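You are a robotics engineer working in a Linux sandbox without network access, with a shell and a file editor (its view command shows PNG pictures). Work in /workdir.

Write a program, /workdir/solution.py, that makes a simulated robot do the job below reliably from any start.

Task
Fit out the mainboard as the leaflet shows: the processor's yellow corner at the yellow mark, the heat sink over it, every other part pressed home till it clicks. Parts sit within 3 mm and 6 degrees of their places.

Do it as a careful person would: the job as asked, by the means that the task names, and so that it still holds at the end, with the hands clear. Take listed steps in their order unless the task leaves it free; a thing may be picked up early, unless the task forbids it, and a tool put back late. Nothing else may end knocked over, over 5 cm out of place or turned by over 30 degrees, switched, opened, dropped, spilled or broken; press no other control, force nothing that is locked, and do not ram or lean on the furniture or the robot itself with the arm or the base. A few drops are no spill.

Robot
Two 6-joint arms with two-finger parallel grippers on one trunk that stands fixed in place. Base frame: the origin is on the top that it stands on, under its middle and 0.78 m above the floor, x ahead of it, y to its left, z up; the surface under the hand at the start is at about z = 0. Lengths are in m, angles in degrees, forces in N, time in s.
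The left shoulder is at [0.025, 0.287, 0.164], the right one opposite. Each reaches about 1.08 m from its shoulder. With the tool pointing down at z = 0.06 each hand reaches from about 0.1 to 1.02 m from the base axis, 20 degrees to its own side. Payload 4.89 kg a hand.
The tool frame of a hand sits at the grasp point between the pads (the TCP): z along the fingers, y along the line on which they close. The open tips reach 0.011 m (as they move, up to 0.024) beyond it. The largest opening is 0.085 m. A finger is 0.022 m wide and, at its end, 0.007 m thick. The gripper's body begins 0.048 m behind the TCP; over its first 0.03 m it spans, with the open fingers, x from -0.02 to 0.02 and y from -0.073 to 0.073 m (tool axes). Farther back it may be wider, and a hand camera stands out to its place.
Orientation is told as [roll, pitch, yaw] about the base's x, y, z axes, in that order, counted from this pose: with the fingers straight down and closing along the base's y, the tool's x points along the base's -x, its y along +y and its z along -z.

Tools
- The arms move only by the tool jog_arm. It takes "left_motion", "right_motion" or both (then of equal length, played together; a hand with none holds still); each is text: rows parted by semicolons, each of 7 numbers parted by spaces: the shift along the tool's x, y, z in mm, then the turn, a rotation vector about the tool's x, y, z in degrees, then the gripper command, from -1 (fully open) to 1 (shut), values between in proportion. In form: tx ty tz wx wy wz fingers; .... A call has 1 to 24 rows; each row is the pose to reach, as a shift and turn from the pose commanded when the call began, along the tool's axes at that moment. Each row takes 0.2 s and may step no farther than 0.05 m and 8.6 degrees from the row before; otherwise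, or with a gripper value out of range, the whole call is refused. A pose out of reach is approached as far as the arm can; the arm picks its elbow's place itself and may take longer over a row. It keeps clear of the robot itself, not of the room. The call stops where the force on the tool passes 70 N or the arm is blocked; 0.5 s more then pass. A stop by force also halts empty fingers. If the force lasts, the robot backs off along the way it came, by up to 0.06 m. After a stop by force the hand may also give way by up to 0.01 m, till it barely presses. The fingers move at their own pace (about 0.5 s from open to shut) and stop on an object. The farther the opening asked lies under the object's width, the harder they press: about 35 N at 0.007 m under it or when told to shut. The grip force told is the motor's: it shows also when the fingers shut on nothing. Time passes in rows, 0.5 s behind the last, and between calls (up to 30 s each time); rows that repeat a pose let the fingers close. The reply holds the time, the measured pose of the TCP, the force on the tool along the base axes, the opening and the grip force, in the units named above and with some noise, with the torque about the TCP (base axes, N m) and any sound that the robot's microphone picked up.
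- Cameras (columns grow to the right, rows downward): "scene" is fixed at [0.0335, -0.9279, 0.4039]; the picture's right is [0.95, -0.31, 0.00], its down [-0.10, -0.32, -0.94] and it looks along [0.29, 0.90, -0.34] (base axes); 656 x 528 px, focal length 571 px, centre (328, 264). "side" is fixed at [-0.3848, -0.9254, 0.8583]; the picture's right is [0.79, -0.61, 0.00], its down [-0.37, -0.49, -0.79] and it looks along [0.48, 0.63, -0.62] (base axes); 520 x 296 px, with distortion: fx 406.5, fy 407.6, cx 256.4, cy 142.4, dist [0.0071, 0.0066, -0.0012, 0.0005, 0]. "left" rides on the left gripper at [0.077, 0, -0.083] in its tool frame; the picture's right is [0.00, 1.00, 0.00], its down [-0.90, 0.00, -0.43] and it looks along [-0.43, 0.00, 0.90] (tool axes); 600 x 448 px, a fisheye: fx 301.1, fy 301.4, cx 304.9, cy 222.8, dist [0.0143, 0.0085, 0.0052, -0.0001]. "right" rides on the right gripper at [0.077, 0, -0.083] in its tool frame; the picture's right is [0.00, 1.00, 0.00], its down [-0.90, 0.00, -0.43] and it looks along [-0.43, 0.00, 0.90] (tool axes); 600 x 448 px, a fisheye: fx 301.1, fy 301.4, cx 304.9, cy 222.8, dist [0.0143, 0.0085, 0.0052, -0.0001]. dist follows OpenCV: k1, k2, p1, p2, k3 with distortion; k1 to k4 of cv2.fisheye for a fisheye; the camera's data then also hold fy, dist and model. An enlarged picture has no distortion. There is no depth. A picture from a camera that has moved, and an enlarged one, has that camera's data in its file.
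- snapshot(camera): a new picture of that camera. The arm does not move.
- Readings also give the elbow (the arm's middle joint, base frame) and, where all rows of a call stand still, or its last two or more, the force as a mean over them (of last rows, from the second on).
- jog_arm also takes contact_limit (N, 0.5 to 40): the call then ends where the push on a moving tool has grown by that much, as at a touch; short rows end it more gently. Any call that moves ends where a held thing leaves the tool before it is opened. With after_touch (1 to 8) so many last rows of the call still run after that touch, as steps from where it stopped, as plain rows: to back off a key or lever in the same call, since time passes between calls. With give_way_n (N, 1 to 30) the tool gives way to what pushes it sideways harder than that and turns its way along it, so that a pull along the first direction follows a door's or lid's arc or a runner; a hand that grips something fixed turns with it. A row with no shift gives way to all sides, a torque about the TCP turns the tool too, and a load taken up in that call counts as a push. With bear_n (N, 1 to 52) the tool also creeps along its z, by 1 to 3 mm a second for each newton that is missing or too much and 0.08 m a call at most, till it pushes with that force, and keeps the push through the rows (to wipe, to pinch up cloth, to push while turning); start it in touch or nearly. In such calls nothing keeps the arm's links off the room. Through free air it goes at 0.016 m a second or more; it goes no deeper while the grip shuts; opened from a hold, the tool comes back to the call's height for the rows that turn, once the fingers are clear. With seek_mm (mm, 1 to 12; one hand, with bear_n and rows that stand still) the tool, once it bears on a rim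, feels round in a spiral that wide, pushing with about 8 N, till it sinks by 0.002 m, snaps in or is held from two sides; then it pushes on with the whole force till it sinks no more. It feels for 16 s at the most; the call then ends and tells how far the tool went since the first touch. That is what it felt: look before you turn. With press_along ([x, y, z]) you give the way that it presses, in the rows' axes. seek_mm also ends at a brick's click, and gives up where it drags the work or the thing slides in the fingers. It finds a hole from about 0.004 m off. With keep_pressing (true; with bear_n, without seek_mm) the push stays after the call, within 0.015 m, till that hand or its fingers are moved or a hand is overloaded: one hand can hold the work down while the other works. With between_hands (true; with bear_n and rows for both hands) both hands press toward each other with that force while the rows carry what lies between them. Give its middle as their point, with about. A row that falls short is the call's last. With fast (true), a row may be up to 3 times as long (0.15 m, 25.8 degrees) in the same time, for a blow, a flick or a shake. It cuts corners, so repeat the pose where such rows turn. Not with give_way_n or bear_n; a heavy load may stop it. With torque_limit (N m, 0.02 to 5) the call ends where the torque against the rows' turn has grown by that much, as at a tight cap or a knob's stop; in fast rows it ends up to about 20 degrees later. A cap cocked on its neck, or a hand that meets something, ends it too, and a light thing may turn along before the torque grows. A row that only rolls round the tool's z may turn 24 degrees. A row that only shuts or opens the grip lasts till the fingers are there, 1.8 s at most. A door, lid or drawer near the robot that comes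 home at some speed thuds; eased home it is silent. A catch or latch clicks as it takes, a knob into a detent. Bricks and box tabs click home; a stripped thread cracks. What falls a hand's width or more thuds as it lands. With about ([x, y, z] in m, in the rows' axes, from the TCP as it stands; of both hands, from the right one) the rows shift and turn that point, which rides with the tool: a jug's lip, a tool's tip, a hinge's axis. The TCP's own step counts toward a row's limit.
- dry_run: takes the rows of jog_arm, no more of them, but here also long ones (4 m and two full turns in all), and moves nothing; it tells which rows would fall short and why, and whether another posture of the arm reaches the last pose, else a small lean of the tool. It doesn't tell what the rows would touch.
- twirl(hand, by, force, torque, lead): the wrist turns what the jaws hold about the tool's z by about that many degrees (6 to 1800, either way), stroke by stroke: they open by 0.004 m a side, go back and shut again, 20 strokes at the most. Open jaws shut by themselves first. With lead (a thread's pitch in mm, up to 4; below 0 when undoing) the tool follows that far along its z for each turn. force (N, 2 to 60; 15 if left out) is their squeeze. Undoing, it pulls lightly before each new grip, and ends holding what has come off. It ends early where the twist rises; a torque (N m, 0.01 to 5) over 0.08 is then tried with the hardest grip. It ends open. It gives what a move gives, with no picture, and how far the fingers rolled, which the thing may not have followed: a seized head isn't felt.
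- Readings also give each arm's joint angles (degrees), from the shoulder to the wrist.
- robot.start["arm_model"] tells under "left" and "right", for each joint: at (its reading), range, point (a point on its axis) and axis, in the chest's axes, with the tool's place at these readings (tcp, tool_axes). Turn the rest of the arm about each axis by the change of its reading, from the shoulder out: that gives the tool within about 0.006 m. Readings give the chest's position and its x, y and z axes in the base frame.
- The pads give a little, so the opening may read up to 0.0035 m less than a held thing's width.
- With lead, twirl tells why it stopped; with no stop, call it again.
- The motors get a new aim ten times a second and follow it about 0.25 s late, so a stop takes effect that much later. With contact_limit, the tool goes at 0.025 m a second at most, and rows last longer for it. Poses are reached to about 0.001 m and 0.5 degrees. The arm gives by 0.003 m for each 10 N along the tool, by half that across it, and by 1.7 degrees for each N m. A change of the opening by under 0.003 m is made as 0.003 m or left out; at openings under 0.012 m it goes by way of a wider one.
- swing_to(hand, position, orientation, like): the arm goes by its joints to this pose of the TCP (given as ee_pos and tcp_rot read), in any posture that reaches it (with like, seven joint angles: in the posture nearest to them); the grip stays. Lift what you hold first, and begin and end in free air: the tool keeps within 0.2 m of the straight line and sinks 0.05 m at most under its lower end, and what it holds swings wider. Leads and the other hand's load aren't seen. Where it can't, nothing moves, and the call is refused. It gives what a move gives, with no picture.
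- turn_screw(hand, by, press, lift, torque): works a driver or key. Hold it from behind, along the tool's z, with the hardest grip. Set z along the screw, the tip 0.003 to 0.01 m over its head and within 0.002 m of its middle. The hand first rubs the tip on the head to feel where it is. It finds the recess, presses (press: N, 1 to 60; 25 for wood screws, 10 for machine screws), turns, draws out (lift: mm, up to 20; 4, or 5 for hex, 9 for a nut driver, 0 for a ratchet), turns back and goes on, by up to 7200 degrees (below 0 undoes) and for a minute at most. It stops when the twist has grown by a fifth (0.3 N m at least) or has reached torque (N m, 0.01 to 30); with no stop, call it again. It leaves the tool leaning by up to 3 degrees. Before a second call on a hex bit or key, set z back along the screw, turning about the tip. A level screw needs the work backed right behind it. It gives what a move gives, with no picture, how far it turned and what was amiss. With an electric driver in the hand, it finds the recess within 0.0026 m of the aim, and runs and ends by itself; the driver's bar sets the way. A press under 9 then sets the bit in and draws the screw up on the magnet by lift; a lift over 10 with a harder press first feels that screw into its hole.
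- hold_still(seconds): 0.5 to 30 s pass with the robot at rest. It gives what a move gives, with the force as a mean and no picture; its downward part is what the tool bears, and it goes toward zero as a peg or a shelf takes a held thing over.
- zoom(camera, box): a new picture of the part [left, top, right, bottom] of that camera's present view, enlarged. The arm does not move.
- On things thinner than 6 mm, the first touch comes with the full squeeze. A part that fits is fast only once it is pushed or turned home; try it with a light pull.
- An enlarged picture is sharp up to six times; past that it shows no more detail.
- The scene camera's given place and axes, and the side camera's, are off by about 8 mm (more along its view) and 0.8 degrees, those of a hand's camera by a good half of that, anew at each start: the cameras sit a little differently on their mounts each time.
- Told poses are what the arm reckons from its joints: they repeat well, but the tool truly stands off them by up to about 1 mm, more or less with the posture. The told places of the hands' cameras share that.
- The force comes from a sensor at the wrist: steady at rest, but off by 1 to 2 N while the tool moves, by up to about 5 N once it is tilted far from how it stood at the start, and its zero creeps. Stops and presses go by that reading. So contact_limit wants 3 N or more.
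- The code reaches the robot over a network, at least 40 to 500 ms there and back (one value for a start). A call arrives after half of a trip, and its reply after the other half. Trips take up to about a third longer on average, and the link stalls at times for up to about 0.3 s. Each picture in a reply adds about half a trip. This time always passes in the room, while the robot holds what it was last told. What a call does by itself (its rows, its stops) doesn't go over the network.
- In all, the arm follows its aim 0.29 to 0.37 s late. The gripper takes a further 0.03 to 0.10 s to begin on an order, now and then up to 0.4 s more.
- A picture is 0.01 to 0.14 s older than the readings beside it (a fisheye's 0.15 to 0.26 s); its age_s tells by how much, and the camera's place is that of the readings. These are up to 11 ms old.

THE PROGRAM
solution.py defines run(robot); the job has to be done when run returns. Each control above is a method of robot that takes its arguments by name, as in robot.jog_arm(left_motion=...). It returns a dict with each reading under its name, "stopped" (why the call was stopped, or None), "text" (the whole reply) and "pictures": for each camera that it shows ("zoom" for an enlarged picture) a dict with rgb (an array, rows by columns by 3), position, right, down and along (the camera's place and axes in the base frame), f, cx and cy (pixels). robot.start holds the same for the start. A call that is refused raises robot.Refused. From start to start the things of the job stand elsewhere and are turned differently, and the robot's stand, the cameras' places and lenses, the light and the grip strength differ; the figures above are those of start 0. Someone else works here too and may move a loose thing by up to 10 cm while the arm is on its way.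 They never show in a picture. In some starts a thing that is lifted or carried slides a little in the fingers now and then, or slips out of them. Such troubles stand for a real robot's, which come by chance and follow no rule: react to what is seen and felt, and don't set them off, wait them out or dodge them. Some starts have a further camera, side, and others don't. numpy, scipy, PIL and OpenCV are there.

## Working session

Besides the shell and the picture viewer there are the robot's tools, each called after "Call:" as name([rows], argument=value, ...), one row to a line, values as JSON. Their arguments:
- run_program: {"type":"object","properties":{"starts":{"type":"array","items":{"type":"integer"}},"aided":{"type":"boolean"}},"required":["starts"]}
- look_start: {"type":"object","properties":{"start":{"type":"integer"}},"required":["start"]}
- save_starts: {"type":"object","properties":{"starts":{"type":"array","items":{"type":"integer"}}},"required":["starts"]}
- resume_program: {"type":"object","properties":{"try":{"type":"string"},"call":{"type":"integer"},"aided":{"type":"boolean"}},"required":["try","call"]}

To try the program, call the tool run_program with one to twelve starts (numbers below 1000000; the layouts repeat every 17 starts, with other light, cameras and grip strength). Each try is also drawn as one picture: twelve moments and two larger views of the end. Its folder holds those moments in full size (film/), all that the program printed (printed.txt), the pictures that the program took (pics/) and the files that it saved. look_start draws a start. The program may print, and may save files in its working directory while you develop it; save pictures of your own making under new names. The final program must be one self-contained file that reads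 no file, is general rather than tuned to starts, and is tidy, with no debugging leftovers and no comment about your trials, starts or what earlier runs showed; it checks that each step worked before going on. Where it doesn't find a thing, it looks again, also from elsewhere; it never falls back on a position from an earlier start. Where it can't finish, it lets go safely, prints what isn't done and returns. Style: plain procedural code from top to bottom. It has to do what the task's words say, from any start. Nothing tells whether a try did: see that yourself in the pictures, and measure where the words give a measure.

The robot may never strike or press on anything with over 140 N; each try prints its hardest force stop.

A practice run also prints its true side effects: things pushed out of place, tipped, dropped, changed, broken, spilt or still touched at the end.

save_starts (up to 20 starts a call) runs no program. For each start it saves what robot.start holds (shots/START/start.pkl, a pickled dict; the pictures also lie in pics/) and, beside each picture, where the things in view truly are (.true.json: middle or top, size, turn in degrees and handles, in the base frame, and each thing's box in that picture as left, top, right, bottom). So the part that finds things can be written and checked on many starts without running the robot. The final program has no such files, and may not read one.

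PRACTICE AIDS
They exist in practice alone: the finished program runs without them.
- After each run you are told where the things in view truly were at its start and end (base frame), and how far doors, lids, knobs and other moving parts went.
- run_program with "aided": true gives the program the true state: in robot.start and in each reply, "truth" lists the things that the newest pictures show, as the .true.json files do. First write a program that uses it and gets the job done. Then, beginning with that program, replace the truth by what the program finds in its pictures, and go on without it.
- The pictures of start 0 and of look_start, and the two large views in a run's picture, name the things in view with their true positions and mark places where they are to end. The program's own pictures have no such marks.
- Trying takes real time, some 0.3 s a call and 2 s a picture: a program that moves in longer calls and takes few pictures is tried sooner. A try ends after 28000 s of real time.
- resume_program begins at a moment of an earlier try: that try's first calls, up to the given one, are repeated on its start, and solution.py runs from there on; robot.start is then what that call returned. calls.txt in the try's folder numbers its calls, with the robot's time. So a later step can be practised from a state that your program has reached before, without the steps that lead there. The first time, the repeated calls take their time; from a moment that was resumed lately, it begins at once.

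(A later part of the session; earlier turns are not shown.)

View /workdir/v/m0.png

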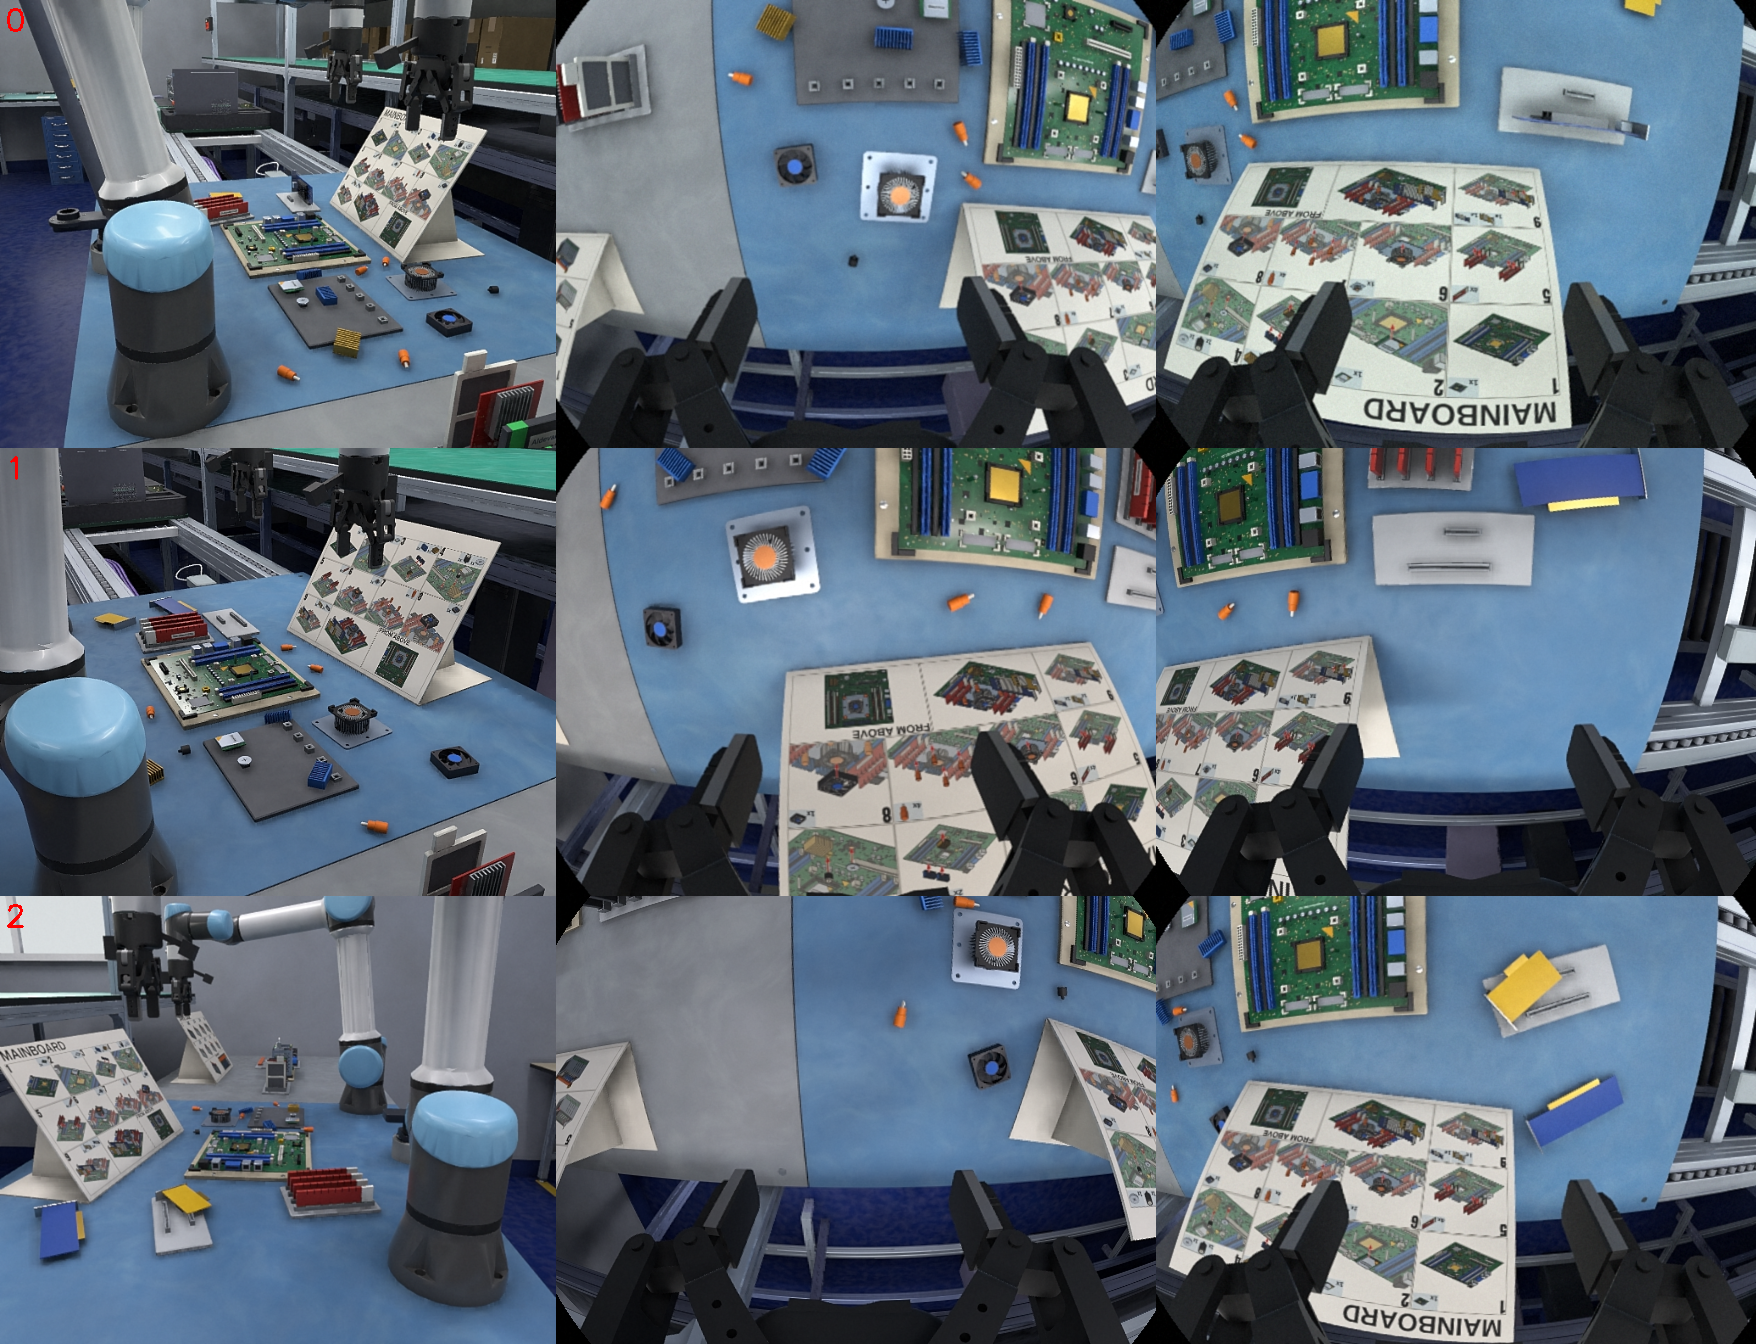

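View /workdir/v/m1.png

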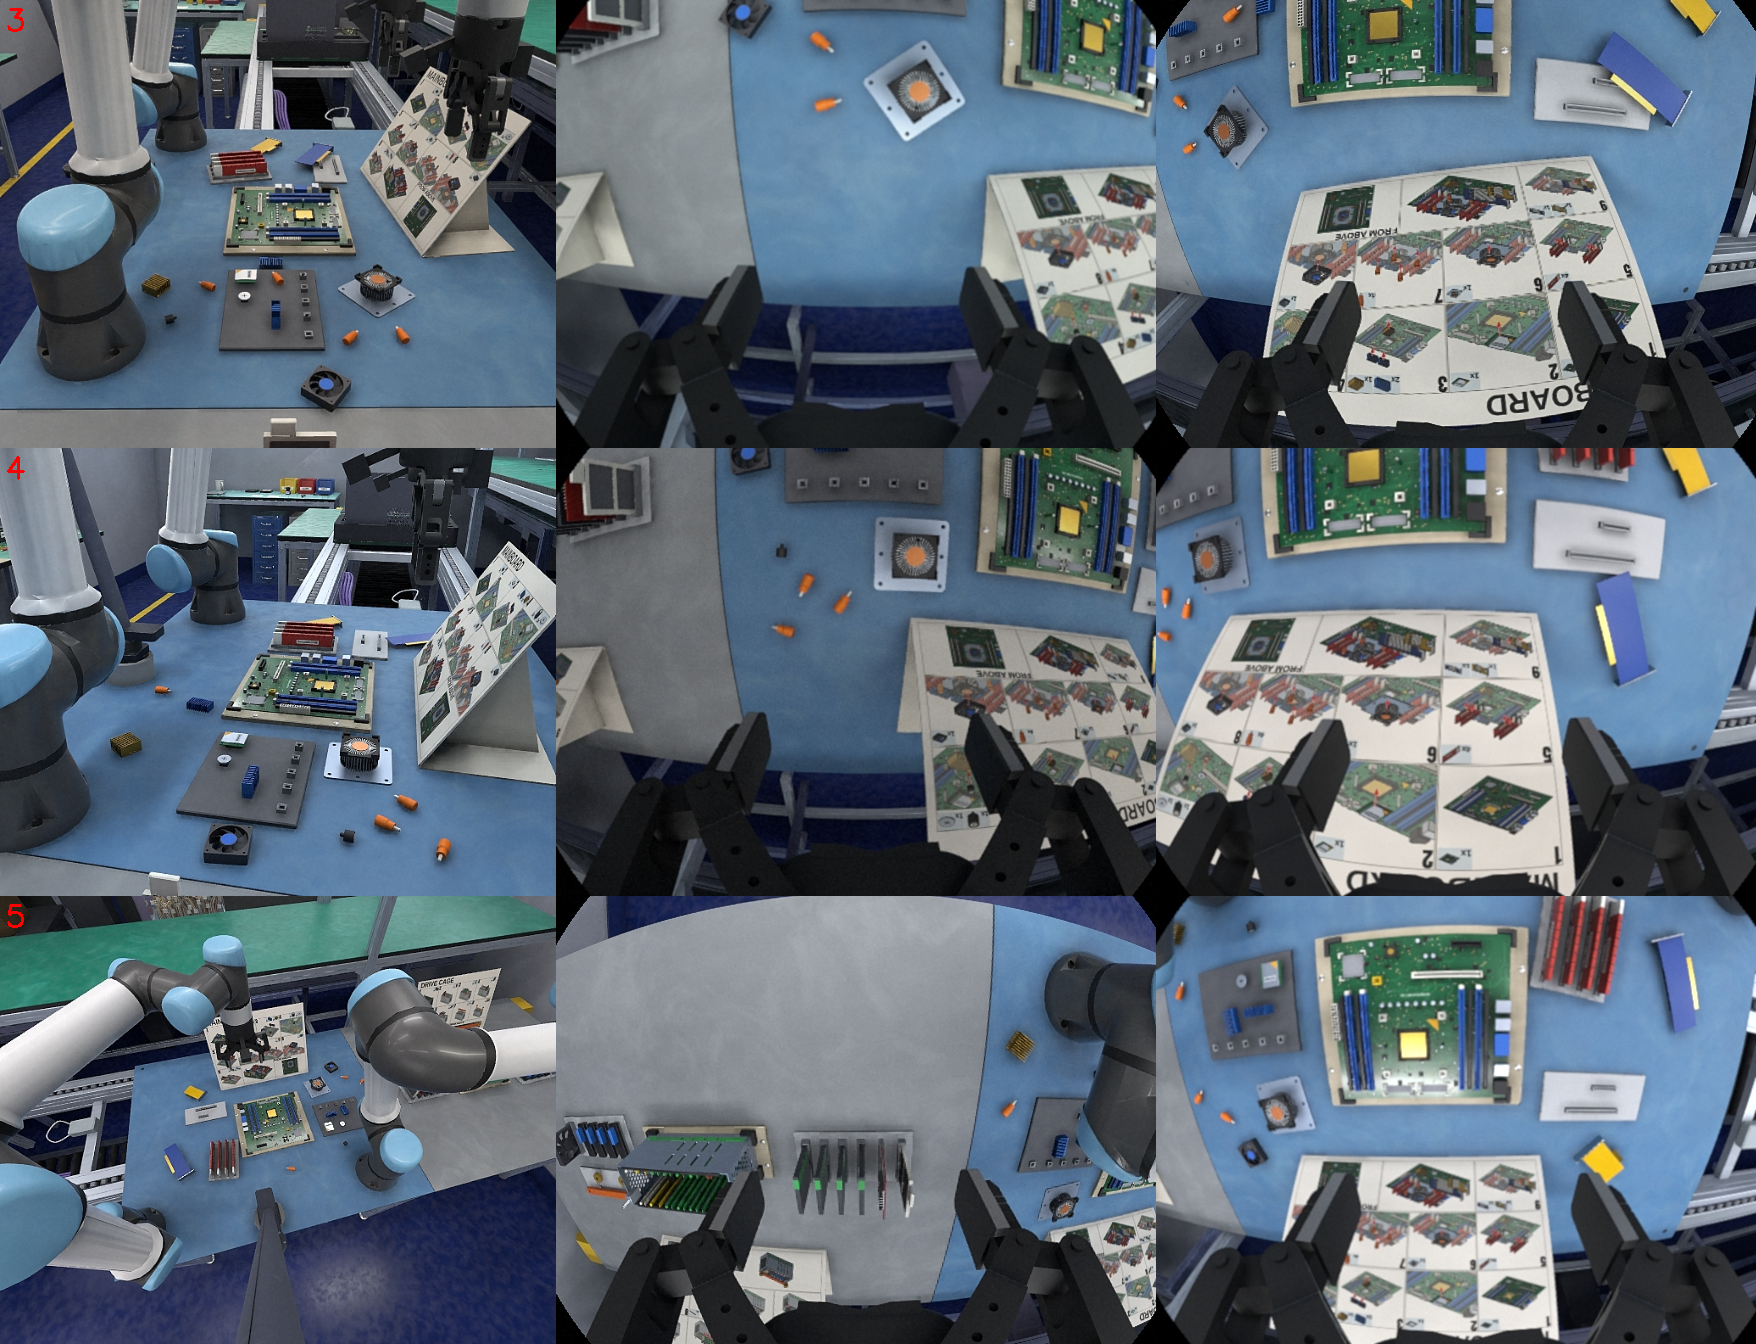

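View /workdir/v/m2.png

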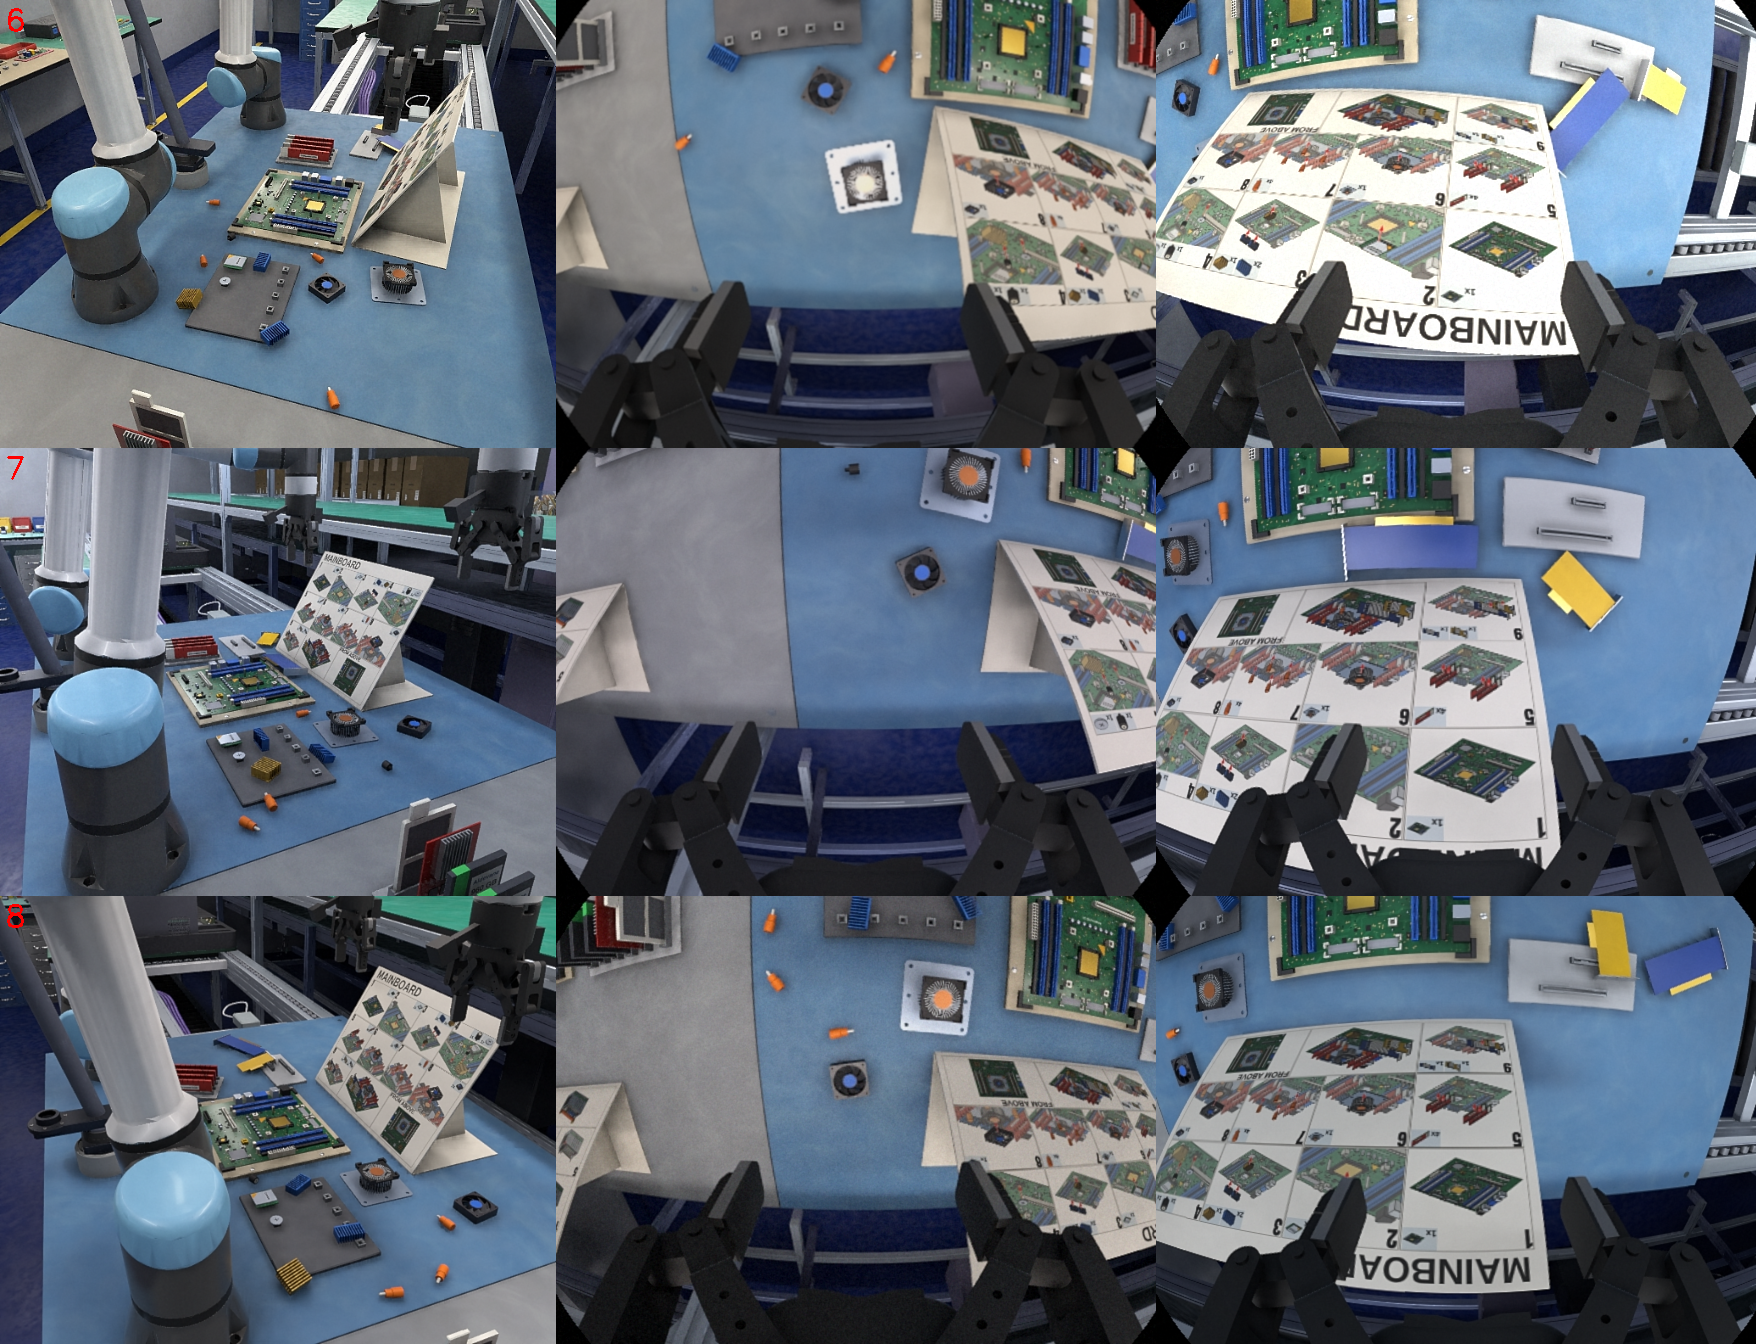

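Call:
look_start(start=1)

```text
clock: 0.0
left_ee_pos: [0.5384, 0.2854, 0.2599]
left_tcp_rot: [0.0, 0.0, 0.0]
left_wrist_force: [0.0, 0.0, 0.0]
left_wrist_torque: [0.0, 0.0, 0.0]
left_width: 0.0853
left_gripper_force: 0.1
left_joint angles: [0.0, -0.6, 0.0, 103.4, 102.9, 90.0, 0.0]
left_elbow: [0.0558, 0.4131, 0.5891]
right_ee_pos: [0.5393, -0.1548, 0.2553]
right_tcp_rot: [0.0, 0.0, 0.0]
right_wrist_force: [0.0, 0.0, 0.0]
right_wrist_torque: [0.0, 0.0, 0.0]
right_width: 0.0853
right_gripper_force: 0.1
right_joint angles: [14.8, 6.7, 0.0, 96.4, 103.2, 90.0, 14.8]
right_elbow: [0.1061, -0.4011, 0.5859]
chest position: [-0.0002, 0.0001, 0.1641]
chest axes: [[1.0, -0.0002, 0.0], [0.0002, 1.0, 0.0], [0.0, 0.0, 1.0]]
pictures: runs/002_start1/pics/000_scene.png, runs/002_start1/pics/000_right.png, runs/002_start1/pics/000_left.png, runs/002_start1/pics/000_side.png
```

View /workdir/v/m3.png

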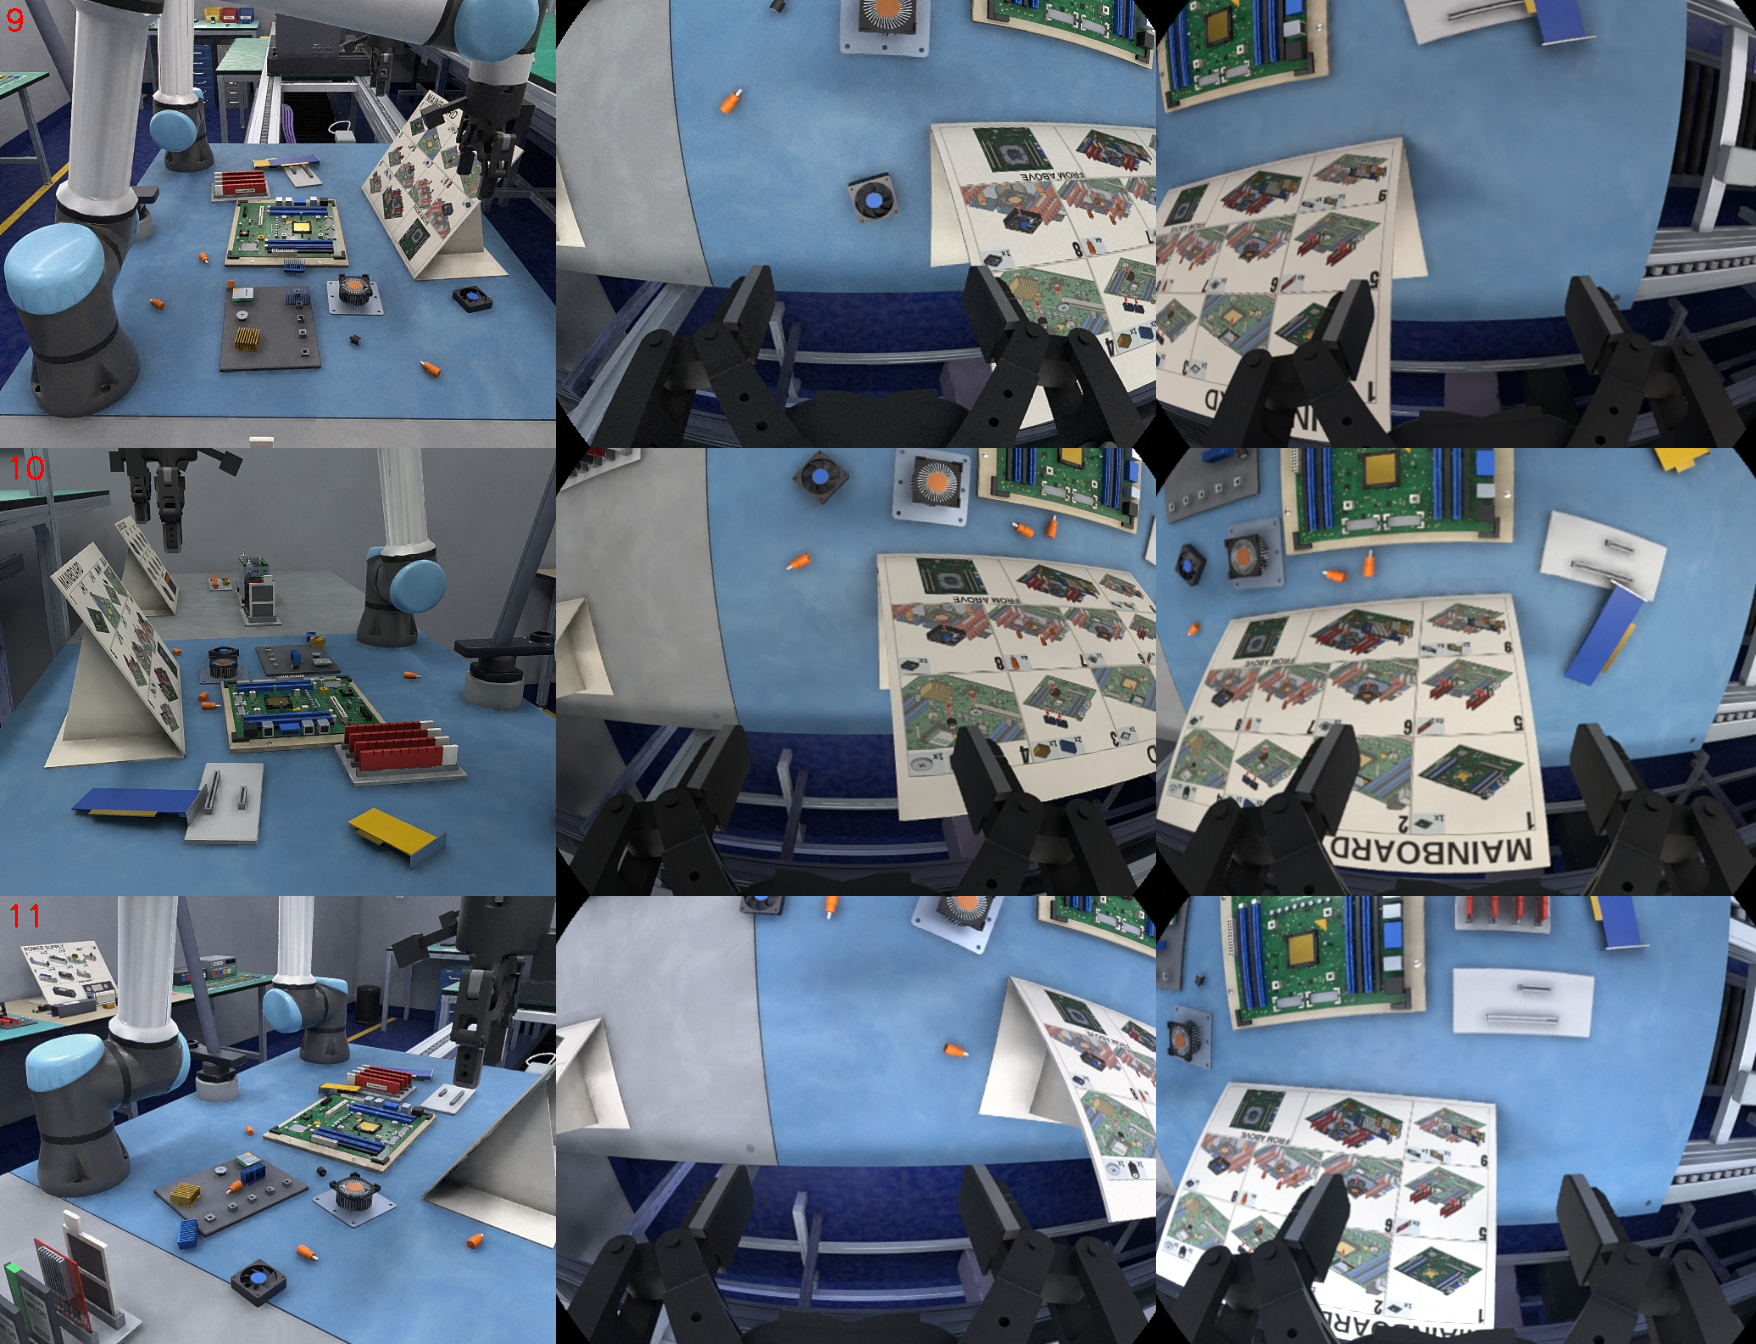

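View /workdir/v/m4.png

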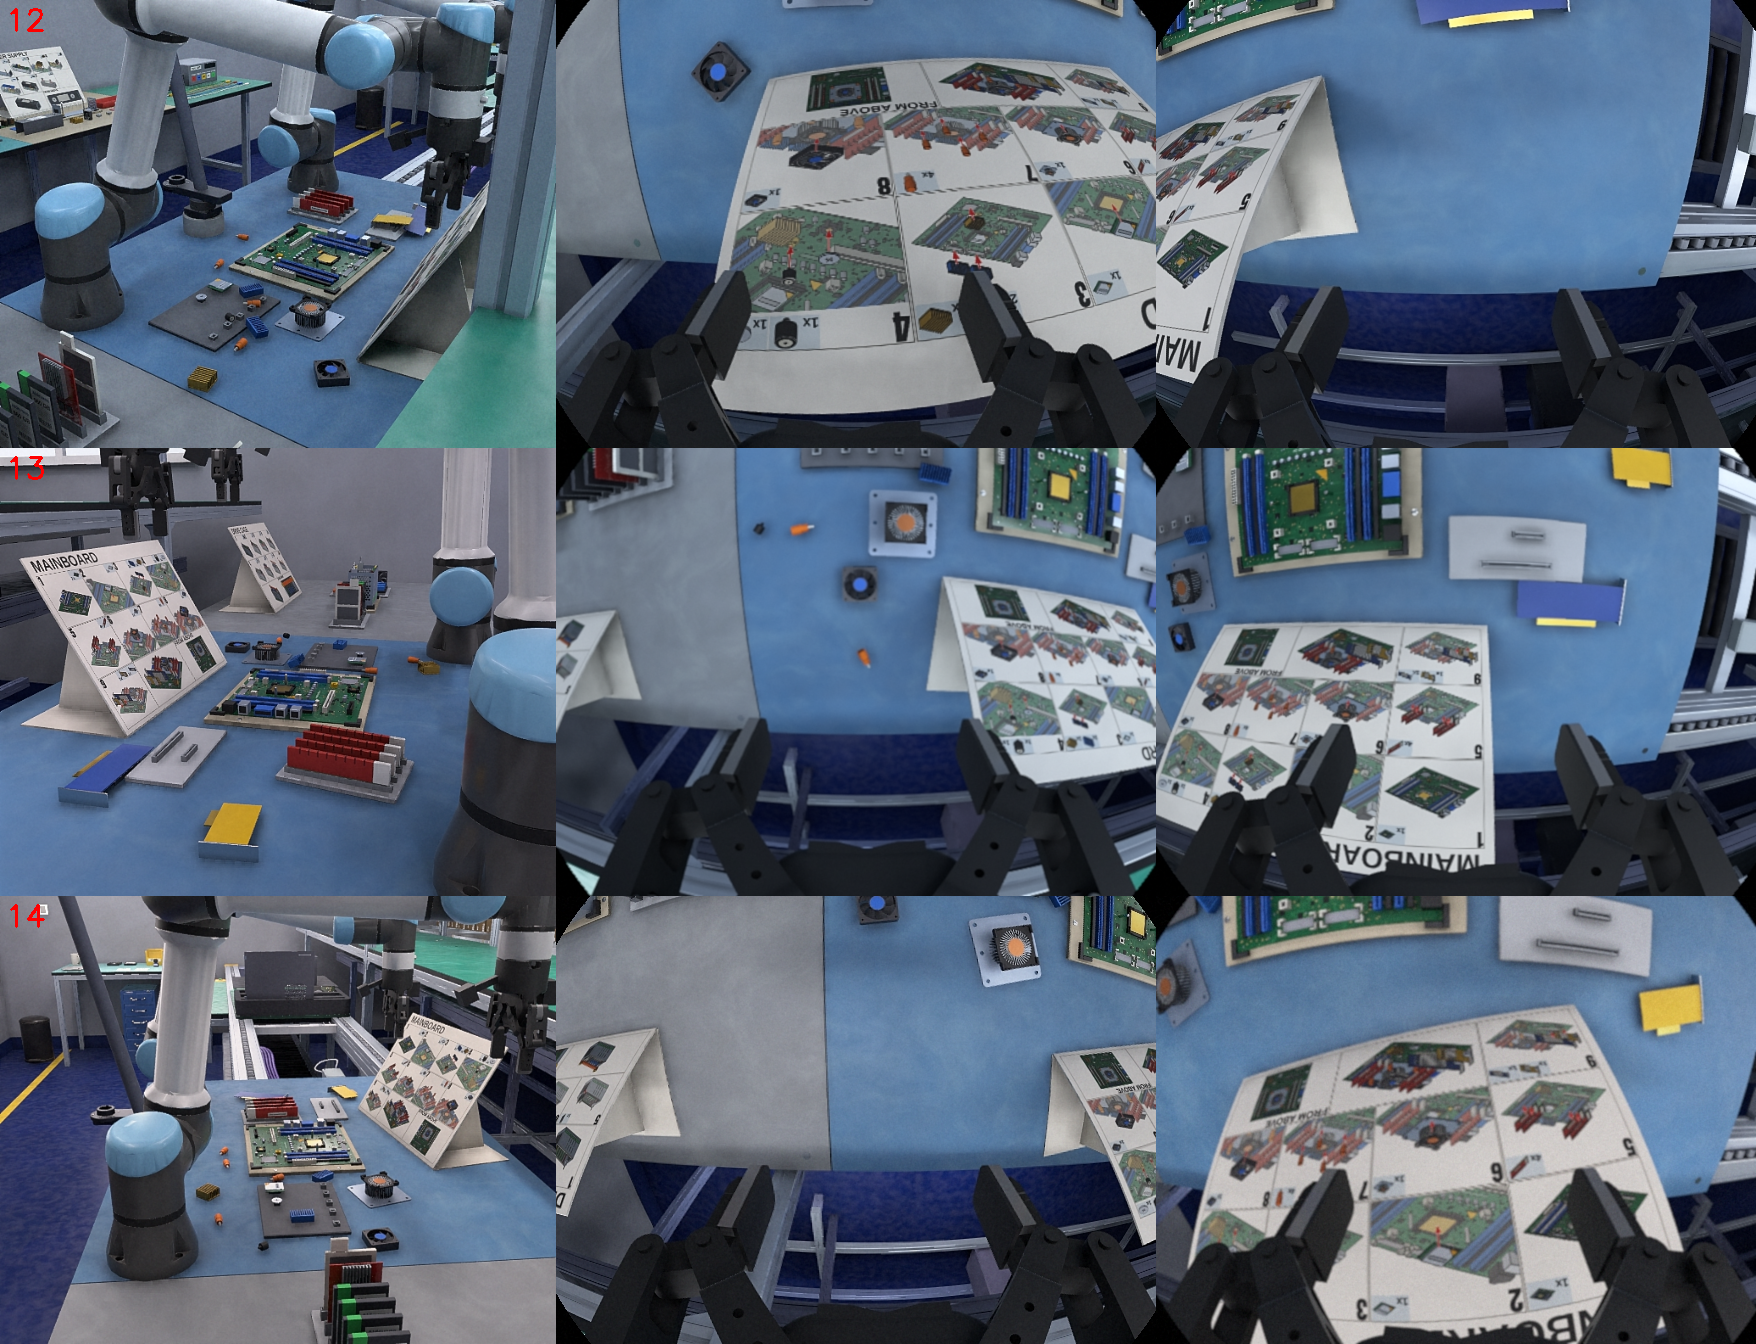

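View /workdir/runs/002_start1/pics/000_scene.png

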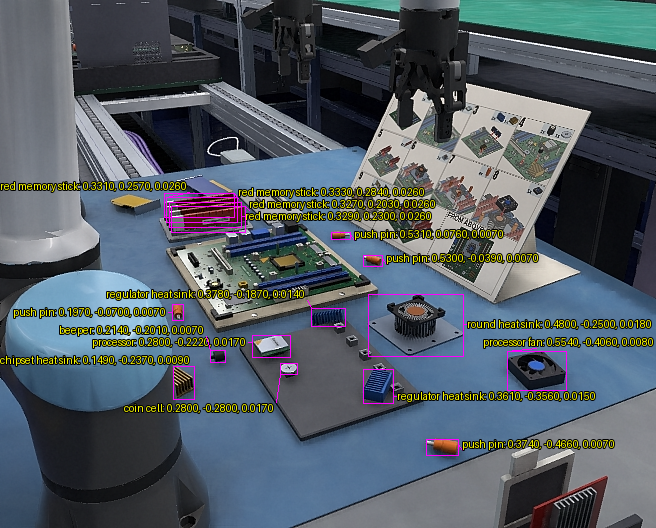

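```bash
cd /workdir; cat > base.py <<'E'
import numpy as np, cv2, pickle, time
from scipy.spatial.transform import Rotation as Rot
R0=np.diag([-1.,1,-1])
def Rof(rpy): return Rot.from_euler('xyz',rpy,degrees=True).as_matrix()@R0
def rpy_of(R): return Rot.from_matrix(R@R0).as_euler('xyz',degrees=True)
class S: pass
def init(robot):
    S.robot=robot; S.last=robot.start; S.grip={'left':-1,'right':-1}
def pose(h):
    return np.array(S.last[h+'_ee_pos'],float),Rof(S.last[h+'_tcp_rot'])
def move(h,p,R=None,g=None,step=0.045,**kw):
    if g is not None: S.grip[h]=g
    for _ in range(6):
        p0,Ra=pose(h)
        if R is None: R=Ra
        d=Ra.T@(np.array(p)-p0); w=Rot.from_matrix(Ra.T@R).as_rotvec(degrees=True)
        n=max(1,int(np.ceil(max(np.linalg.norm(d)/step,np.linalg.norm(w)/8))))
        rows=[' '.join('%.2f'%v for v in [*(d*1000*i/n),*(w*i/n)])+' %.3f'%S.grip[h] for i in range(1,min(n,24)+1)]
        S.last=S.robot.jog_arm(**{h+'_motion':'; '.join(rows)},**kw)
        if n<=24 or S.last['stopped']: break
    return S.last
def save(name,pic):
    cv2.imwrite(name+'.png',pic['rgb'][:,:,::-1]); pickle.dump(dict(pic),open(name+'.pkl','wb'))
E
cat > e1.py <<'E'
def run(robot):
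    init(robot)
    t=time.time()
    r=move('left',[0.45,0.05,0.25],Rof([0,-30,0]))
    print(r['text'],list(r['pictures']),time.time()-t)
    print(r.keys())
    r=robot.snapshot(camera='left'); print(r['text'],list(r['pictures']),time.time()-t)
    save('a',r['pictures']['left'])
    for i,b in enumerate([[100,50,300,200],[300,50,500,200],[100,180,300,330],[300,180,500,330]]):
        r=robot.zoom(camera='left',box=b); print(r['text'],list(r['pictures']),time.time()-t)
        z=r['pictures']['zoom']; print({k:(v if k!='rgb' else v.shape) for k,v in z.items()})
        save('z%d'%i,z)
E
cat base.py e1.py > solution.py
```

```text
(no output)
```

Call:
run_program(starts=[1], aided=true)

```text
start 1: the program ran to its end; ended at 3 s after 6 calls; force stops 0; side effects: none; picture: runs/003_start1/film.png
truly, at the start (base frame, m): processor middle [0.28, -0.222, 0.017], turned -90.0 degrees; round heat sink middle [0.48, -0.25, 0.018], turned -84.0 degrees; chipset heat sink middle [0.149, -0.237, 0.009], turned 21.0 degrees; regulator heat sink middle [0.378, -0.187, 0.014], turned -28.0 degrees; regulator heat sink middle [0.361, -0.356, 0.015], turned -135.0 degrees; coin cell middle [0.28, -0.28, 0.017], turned -90.0 degrees; beeper middle [0.214, -0.201, 0.007], turned 176.0 degrees; red memory stick middle [0.333, 0.284, 0.026], turned -94.0 degrees; red memory stick middle [0.331, 0.257, 0.026], turned -94.0 degrees; red memory stick middle [0.329, 0.23, 0.026], turned -94.0 degrees; red memory stick middle [0.327, 0.203, 0.026], turned -94.0 degrees; push pin middle [0.53, -0.039, 0.007], turned 118.0 degrees; push pin middle [0.531, 0.076, 0.007], turned -17.0 degrees; push pin middle [0.197, -0.07, 0.007], turned -100.0 degrees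; push pin middle [0.374, -0.466, 0.007], turned 137.0 degrees; processor fan middle [0.554, -0.406, 0.008], turned 171.0 degrees
truly, at the end (base frame, m): processor middle [0.28, -0.222, 0.017], turned -90.0 degrees; round heat sink middle [0.48, -0.25, 0.018], turned -84.0 degrees; chipset heat sink middle [0.149, -0.237, 0.009], turned 21.0 degrees; regulator heat sink middle [0.378, -0.187, 0.014], turned -28.0 degrees; regulator heat sink middle [0.361, -0.356, 0.015], turned -135.0 degrees; coin cell middle [0.28, -0.28, 0.017], turned -90.0 degrees; beeper middle [0.214, -0.201, 0.007], turned 176.0 degrees; red memory stick middle [0.333, 0.284, 0.026], turned -94.0 degrees; red memory stick middle [0.331, 0.257, 0.026], turned -94.0 degrees; red memory stick middle [0.329, 0.23, 0.026], turned -94.0 degrees; red memory stick middle [0.327, 0.203, 0.026], turned -94.0 degrees; push pin middle [0.53, -0.039, 0.007], turned 118.0 degrees; push pin middle [0.531, 0.076, 0.007], turned -17.0 degrees; push pin middle [0.197, -0.07, 0.007], turned -100.0 degrees; push pin middle [0.374, -0.466, 0.007], turned 137.0 degrees; processor fan middle [0.554, -0.406, 0.008], turned 171.0 degrees

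left_wrist_force: [0.1, -1.3, -0.6]
left_wrist_torque: [0.18, 0.0, 0.08]
left_width: 0.0853
left_gripper_force: 0.1
left_joint angles: [37.1, -0.8, 0.0, 116.6, 140.2, 107.8, 33.3]
left_elbow: [0.051, 0.4178, 0.589]
right_ee_pos: [0.5392, -0.1548, 0.2552]
right_tcp_rot: [0.0, 0.0, -0.1]
right_wrist_force: [-0.1, -0.3, -0.1]
right_wrist_torque: [0.03, -0.01, 0.0]
right_width: 0.0853
right_gripper_force: 0.0
right_joint angles: [14.8, 6.7, 0.0, 96.5, 103.1, 90.0, 14.9]
right_elbow: [0.1061, -0.4011, 0.5859]
left joints allow a turn about the tool's z of: [200.0, -140.0]
chest position: [-0.0002, 0.0001, 0.1641]
chest axes: [[1.0, 0.0, 0.0], [0.0, 1.0, 0.0], [0.0, 0.0, 1.0]] [] 0.827862024307251
dict_keys(['stopped', 'text', 'clock', 'left_ee_pos', 'left_tcp_rot', 'left_wrist_force', 'left_wrist_torque', 'left_width', 'left_gripper_force', 'left_joint angles', 'left_elbow', 'right_ee_pos', 'right_tcp_rot', 'right_wrist_force', 'right_wrist_torque', 'right_width', 'right_gripper_force', 'right_joint angles', 'right_elbow', "left joints allow a turn about the tool's z of", 'chest position', 'chest axes', 'truth', 'pictures'])
taken ['left'] 2.0849990844726562
2.22 times; it has an f, cx and cy of its own ['zoom'] 2.968698501586914
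{'position': array([0.3407, 0.0501, 0.2833]), 'right': array([-3.0e-04,  1.0e+00,  2.7e-03]), 'down': array([ 0.5682, -0.0021,  0.823 ]), 'along': array([ 0.823 ,  0.0018, -0.5681]), 'f': 668.5, 'cx': 610.6, 'cy': 582.5, 'age_s': 0.212, 'rgb': (600, 600, 3)}
2.28 times; it has an f, cx and cy of its own ['zoom'] 3.7696330547332764
{'position': array([0.3407, 0.0502, 0.2834]), 'right': array([-2.0e-04,  1.0e+00,  2.5e-03]), 'down': array([ 0.5683, -0.002 ,  0.8229]), 'along': array([ 0.8229,  0.0016, -0.5683]), 'f': 687.6, 'cx': 12.4, 'cy': 585.7, 'age_s': 0.187, 'rgb': (600, 600, 3)}
2.42 times; it has an f, cx and cy of its own ['zoom'] 4.493480205535889
{'position': array([0.3408, 0.0502, 0.2834]), 'right': array([-1.0e-04,  1.0e+00,  2.5e-03]), 'down': array([ 0.5683, -0.002 ,  0.8228]), 'along': array([ 0.8229,  0.0015, -0.5683]), 'f': 728.7, 'cx': 611.9, 'cy': 201.0, 'age_s': 0.195, 'rgb': (600, 600, 3)}
2.48 times; it has an f, cx and cy of its own ['zoom'] 5.210320711135864
{'position': array([0.3408, 0.0502, 0.2834]), 'right': array([-1.0e-04,  1.0e+00,  2.5e-03]), 'down': array([ 0.5684, -0.002 ,  0.8228]), 'along': array([ 0.8228,  0.0015, -0.5684]), 'f': 746.9, 'cx': 12.5, 'cy': 200.4, 'age_s': 0.202, 'rgb': (600, 600, 3)}
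```

```bash
cd /workdir; ls -R runs/003_start1; cat runs/003_start1/calls.txt; head -8 runs/003_start1/printed.txt
```

```text
runs/003_start1:
a.pkl
a.png
calls.txt
film
film.png
pics
printed.txt
solution.py
z0.pkl
z0.png
z1.pkl
z1.png
z2.pkl
z2.png
z3.pkl
z3.png

runs/003_start1/film:
00_0s.png
01_0s.png
02_0s.png
03_0s.png
04_0s.png
05_0s.png
06_3s.png
07_3s.png
08_3s.png
09_3s.png
10_3s.png
11_3s.png

runs/003_start1/pics:
000_left.json
000_left.png
000_right.json
000_right.png
000_scene.json
000_scene.png
000_side.json
000_side.png
002_left.json
002_left.png
003_zoom.json
003_zoom.png
004_zoom.json
004_zoom.png
005_zoom.json
005_zoom.png
006_zoom.json
006_zoom.png
1 2.0 s jog_arm
2 2.1 s snapshot
3 2.4 s zoom
4 2.6 s zoom
5 2.9 s zoom
6 3.1 s zoom
clock: 2.0
left_ee_pos: [0.4496, 0.0503, 0.2503]
left_tcp_rot: [0.3, -29.9, 0.0]
left_wrist_force: [0.1, -1.3, -0.6]
left_wrist_torque: [0.18, 0.0, 0.08]
left_width: 0.0853
left_gripper_force: 0.1
left_joint angles: [37.1, -0.8, 0.0, 116.6, 140.2, 107.8, 33.3]
```

View /workdir/runs/003_start1/film.png

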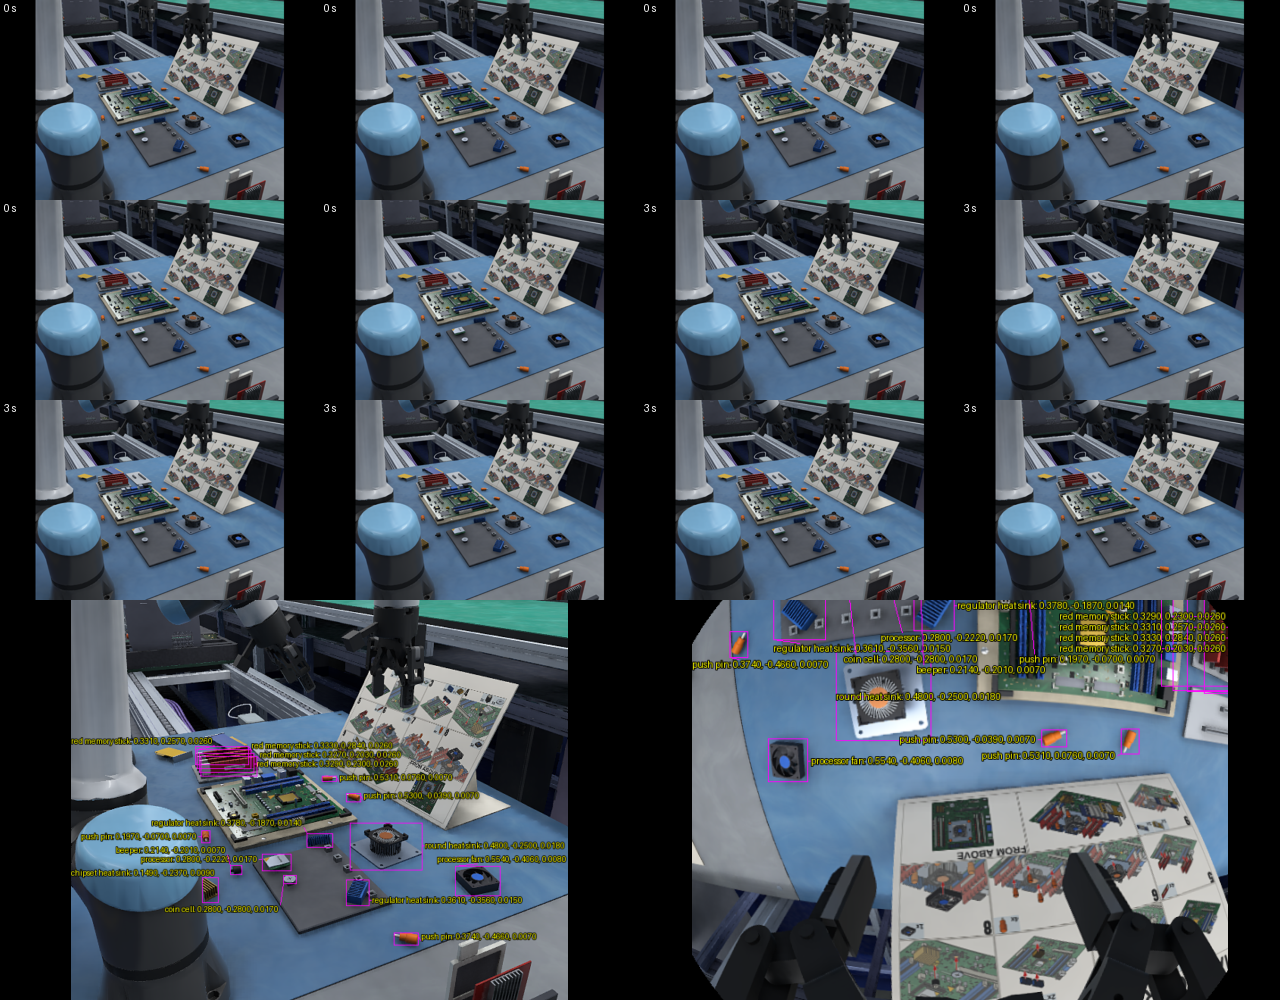

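```bash
cd /workdir; python3 -c "
import cv2,numpy as np
d='runs/003_start1/'
z=[cv2.imread(d+'z%d.png'%i) for i in range(4)]
m=np.vstack([np.hstack(z[:2]),np.hstack(z[2:])])[::-1,::-1]
a=cv2.imread(d+'a.png')[::-1,::-1]
m=np.hstack([m,np.pad(a,((0,1200-448),(0,0),(0,0)))])
cv2.imwrite('v/t.png',m)"
```

```text
(no output)
```

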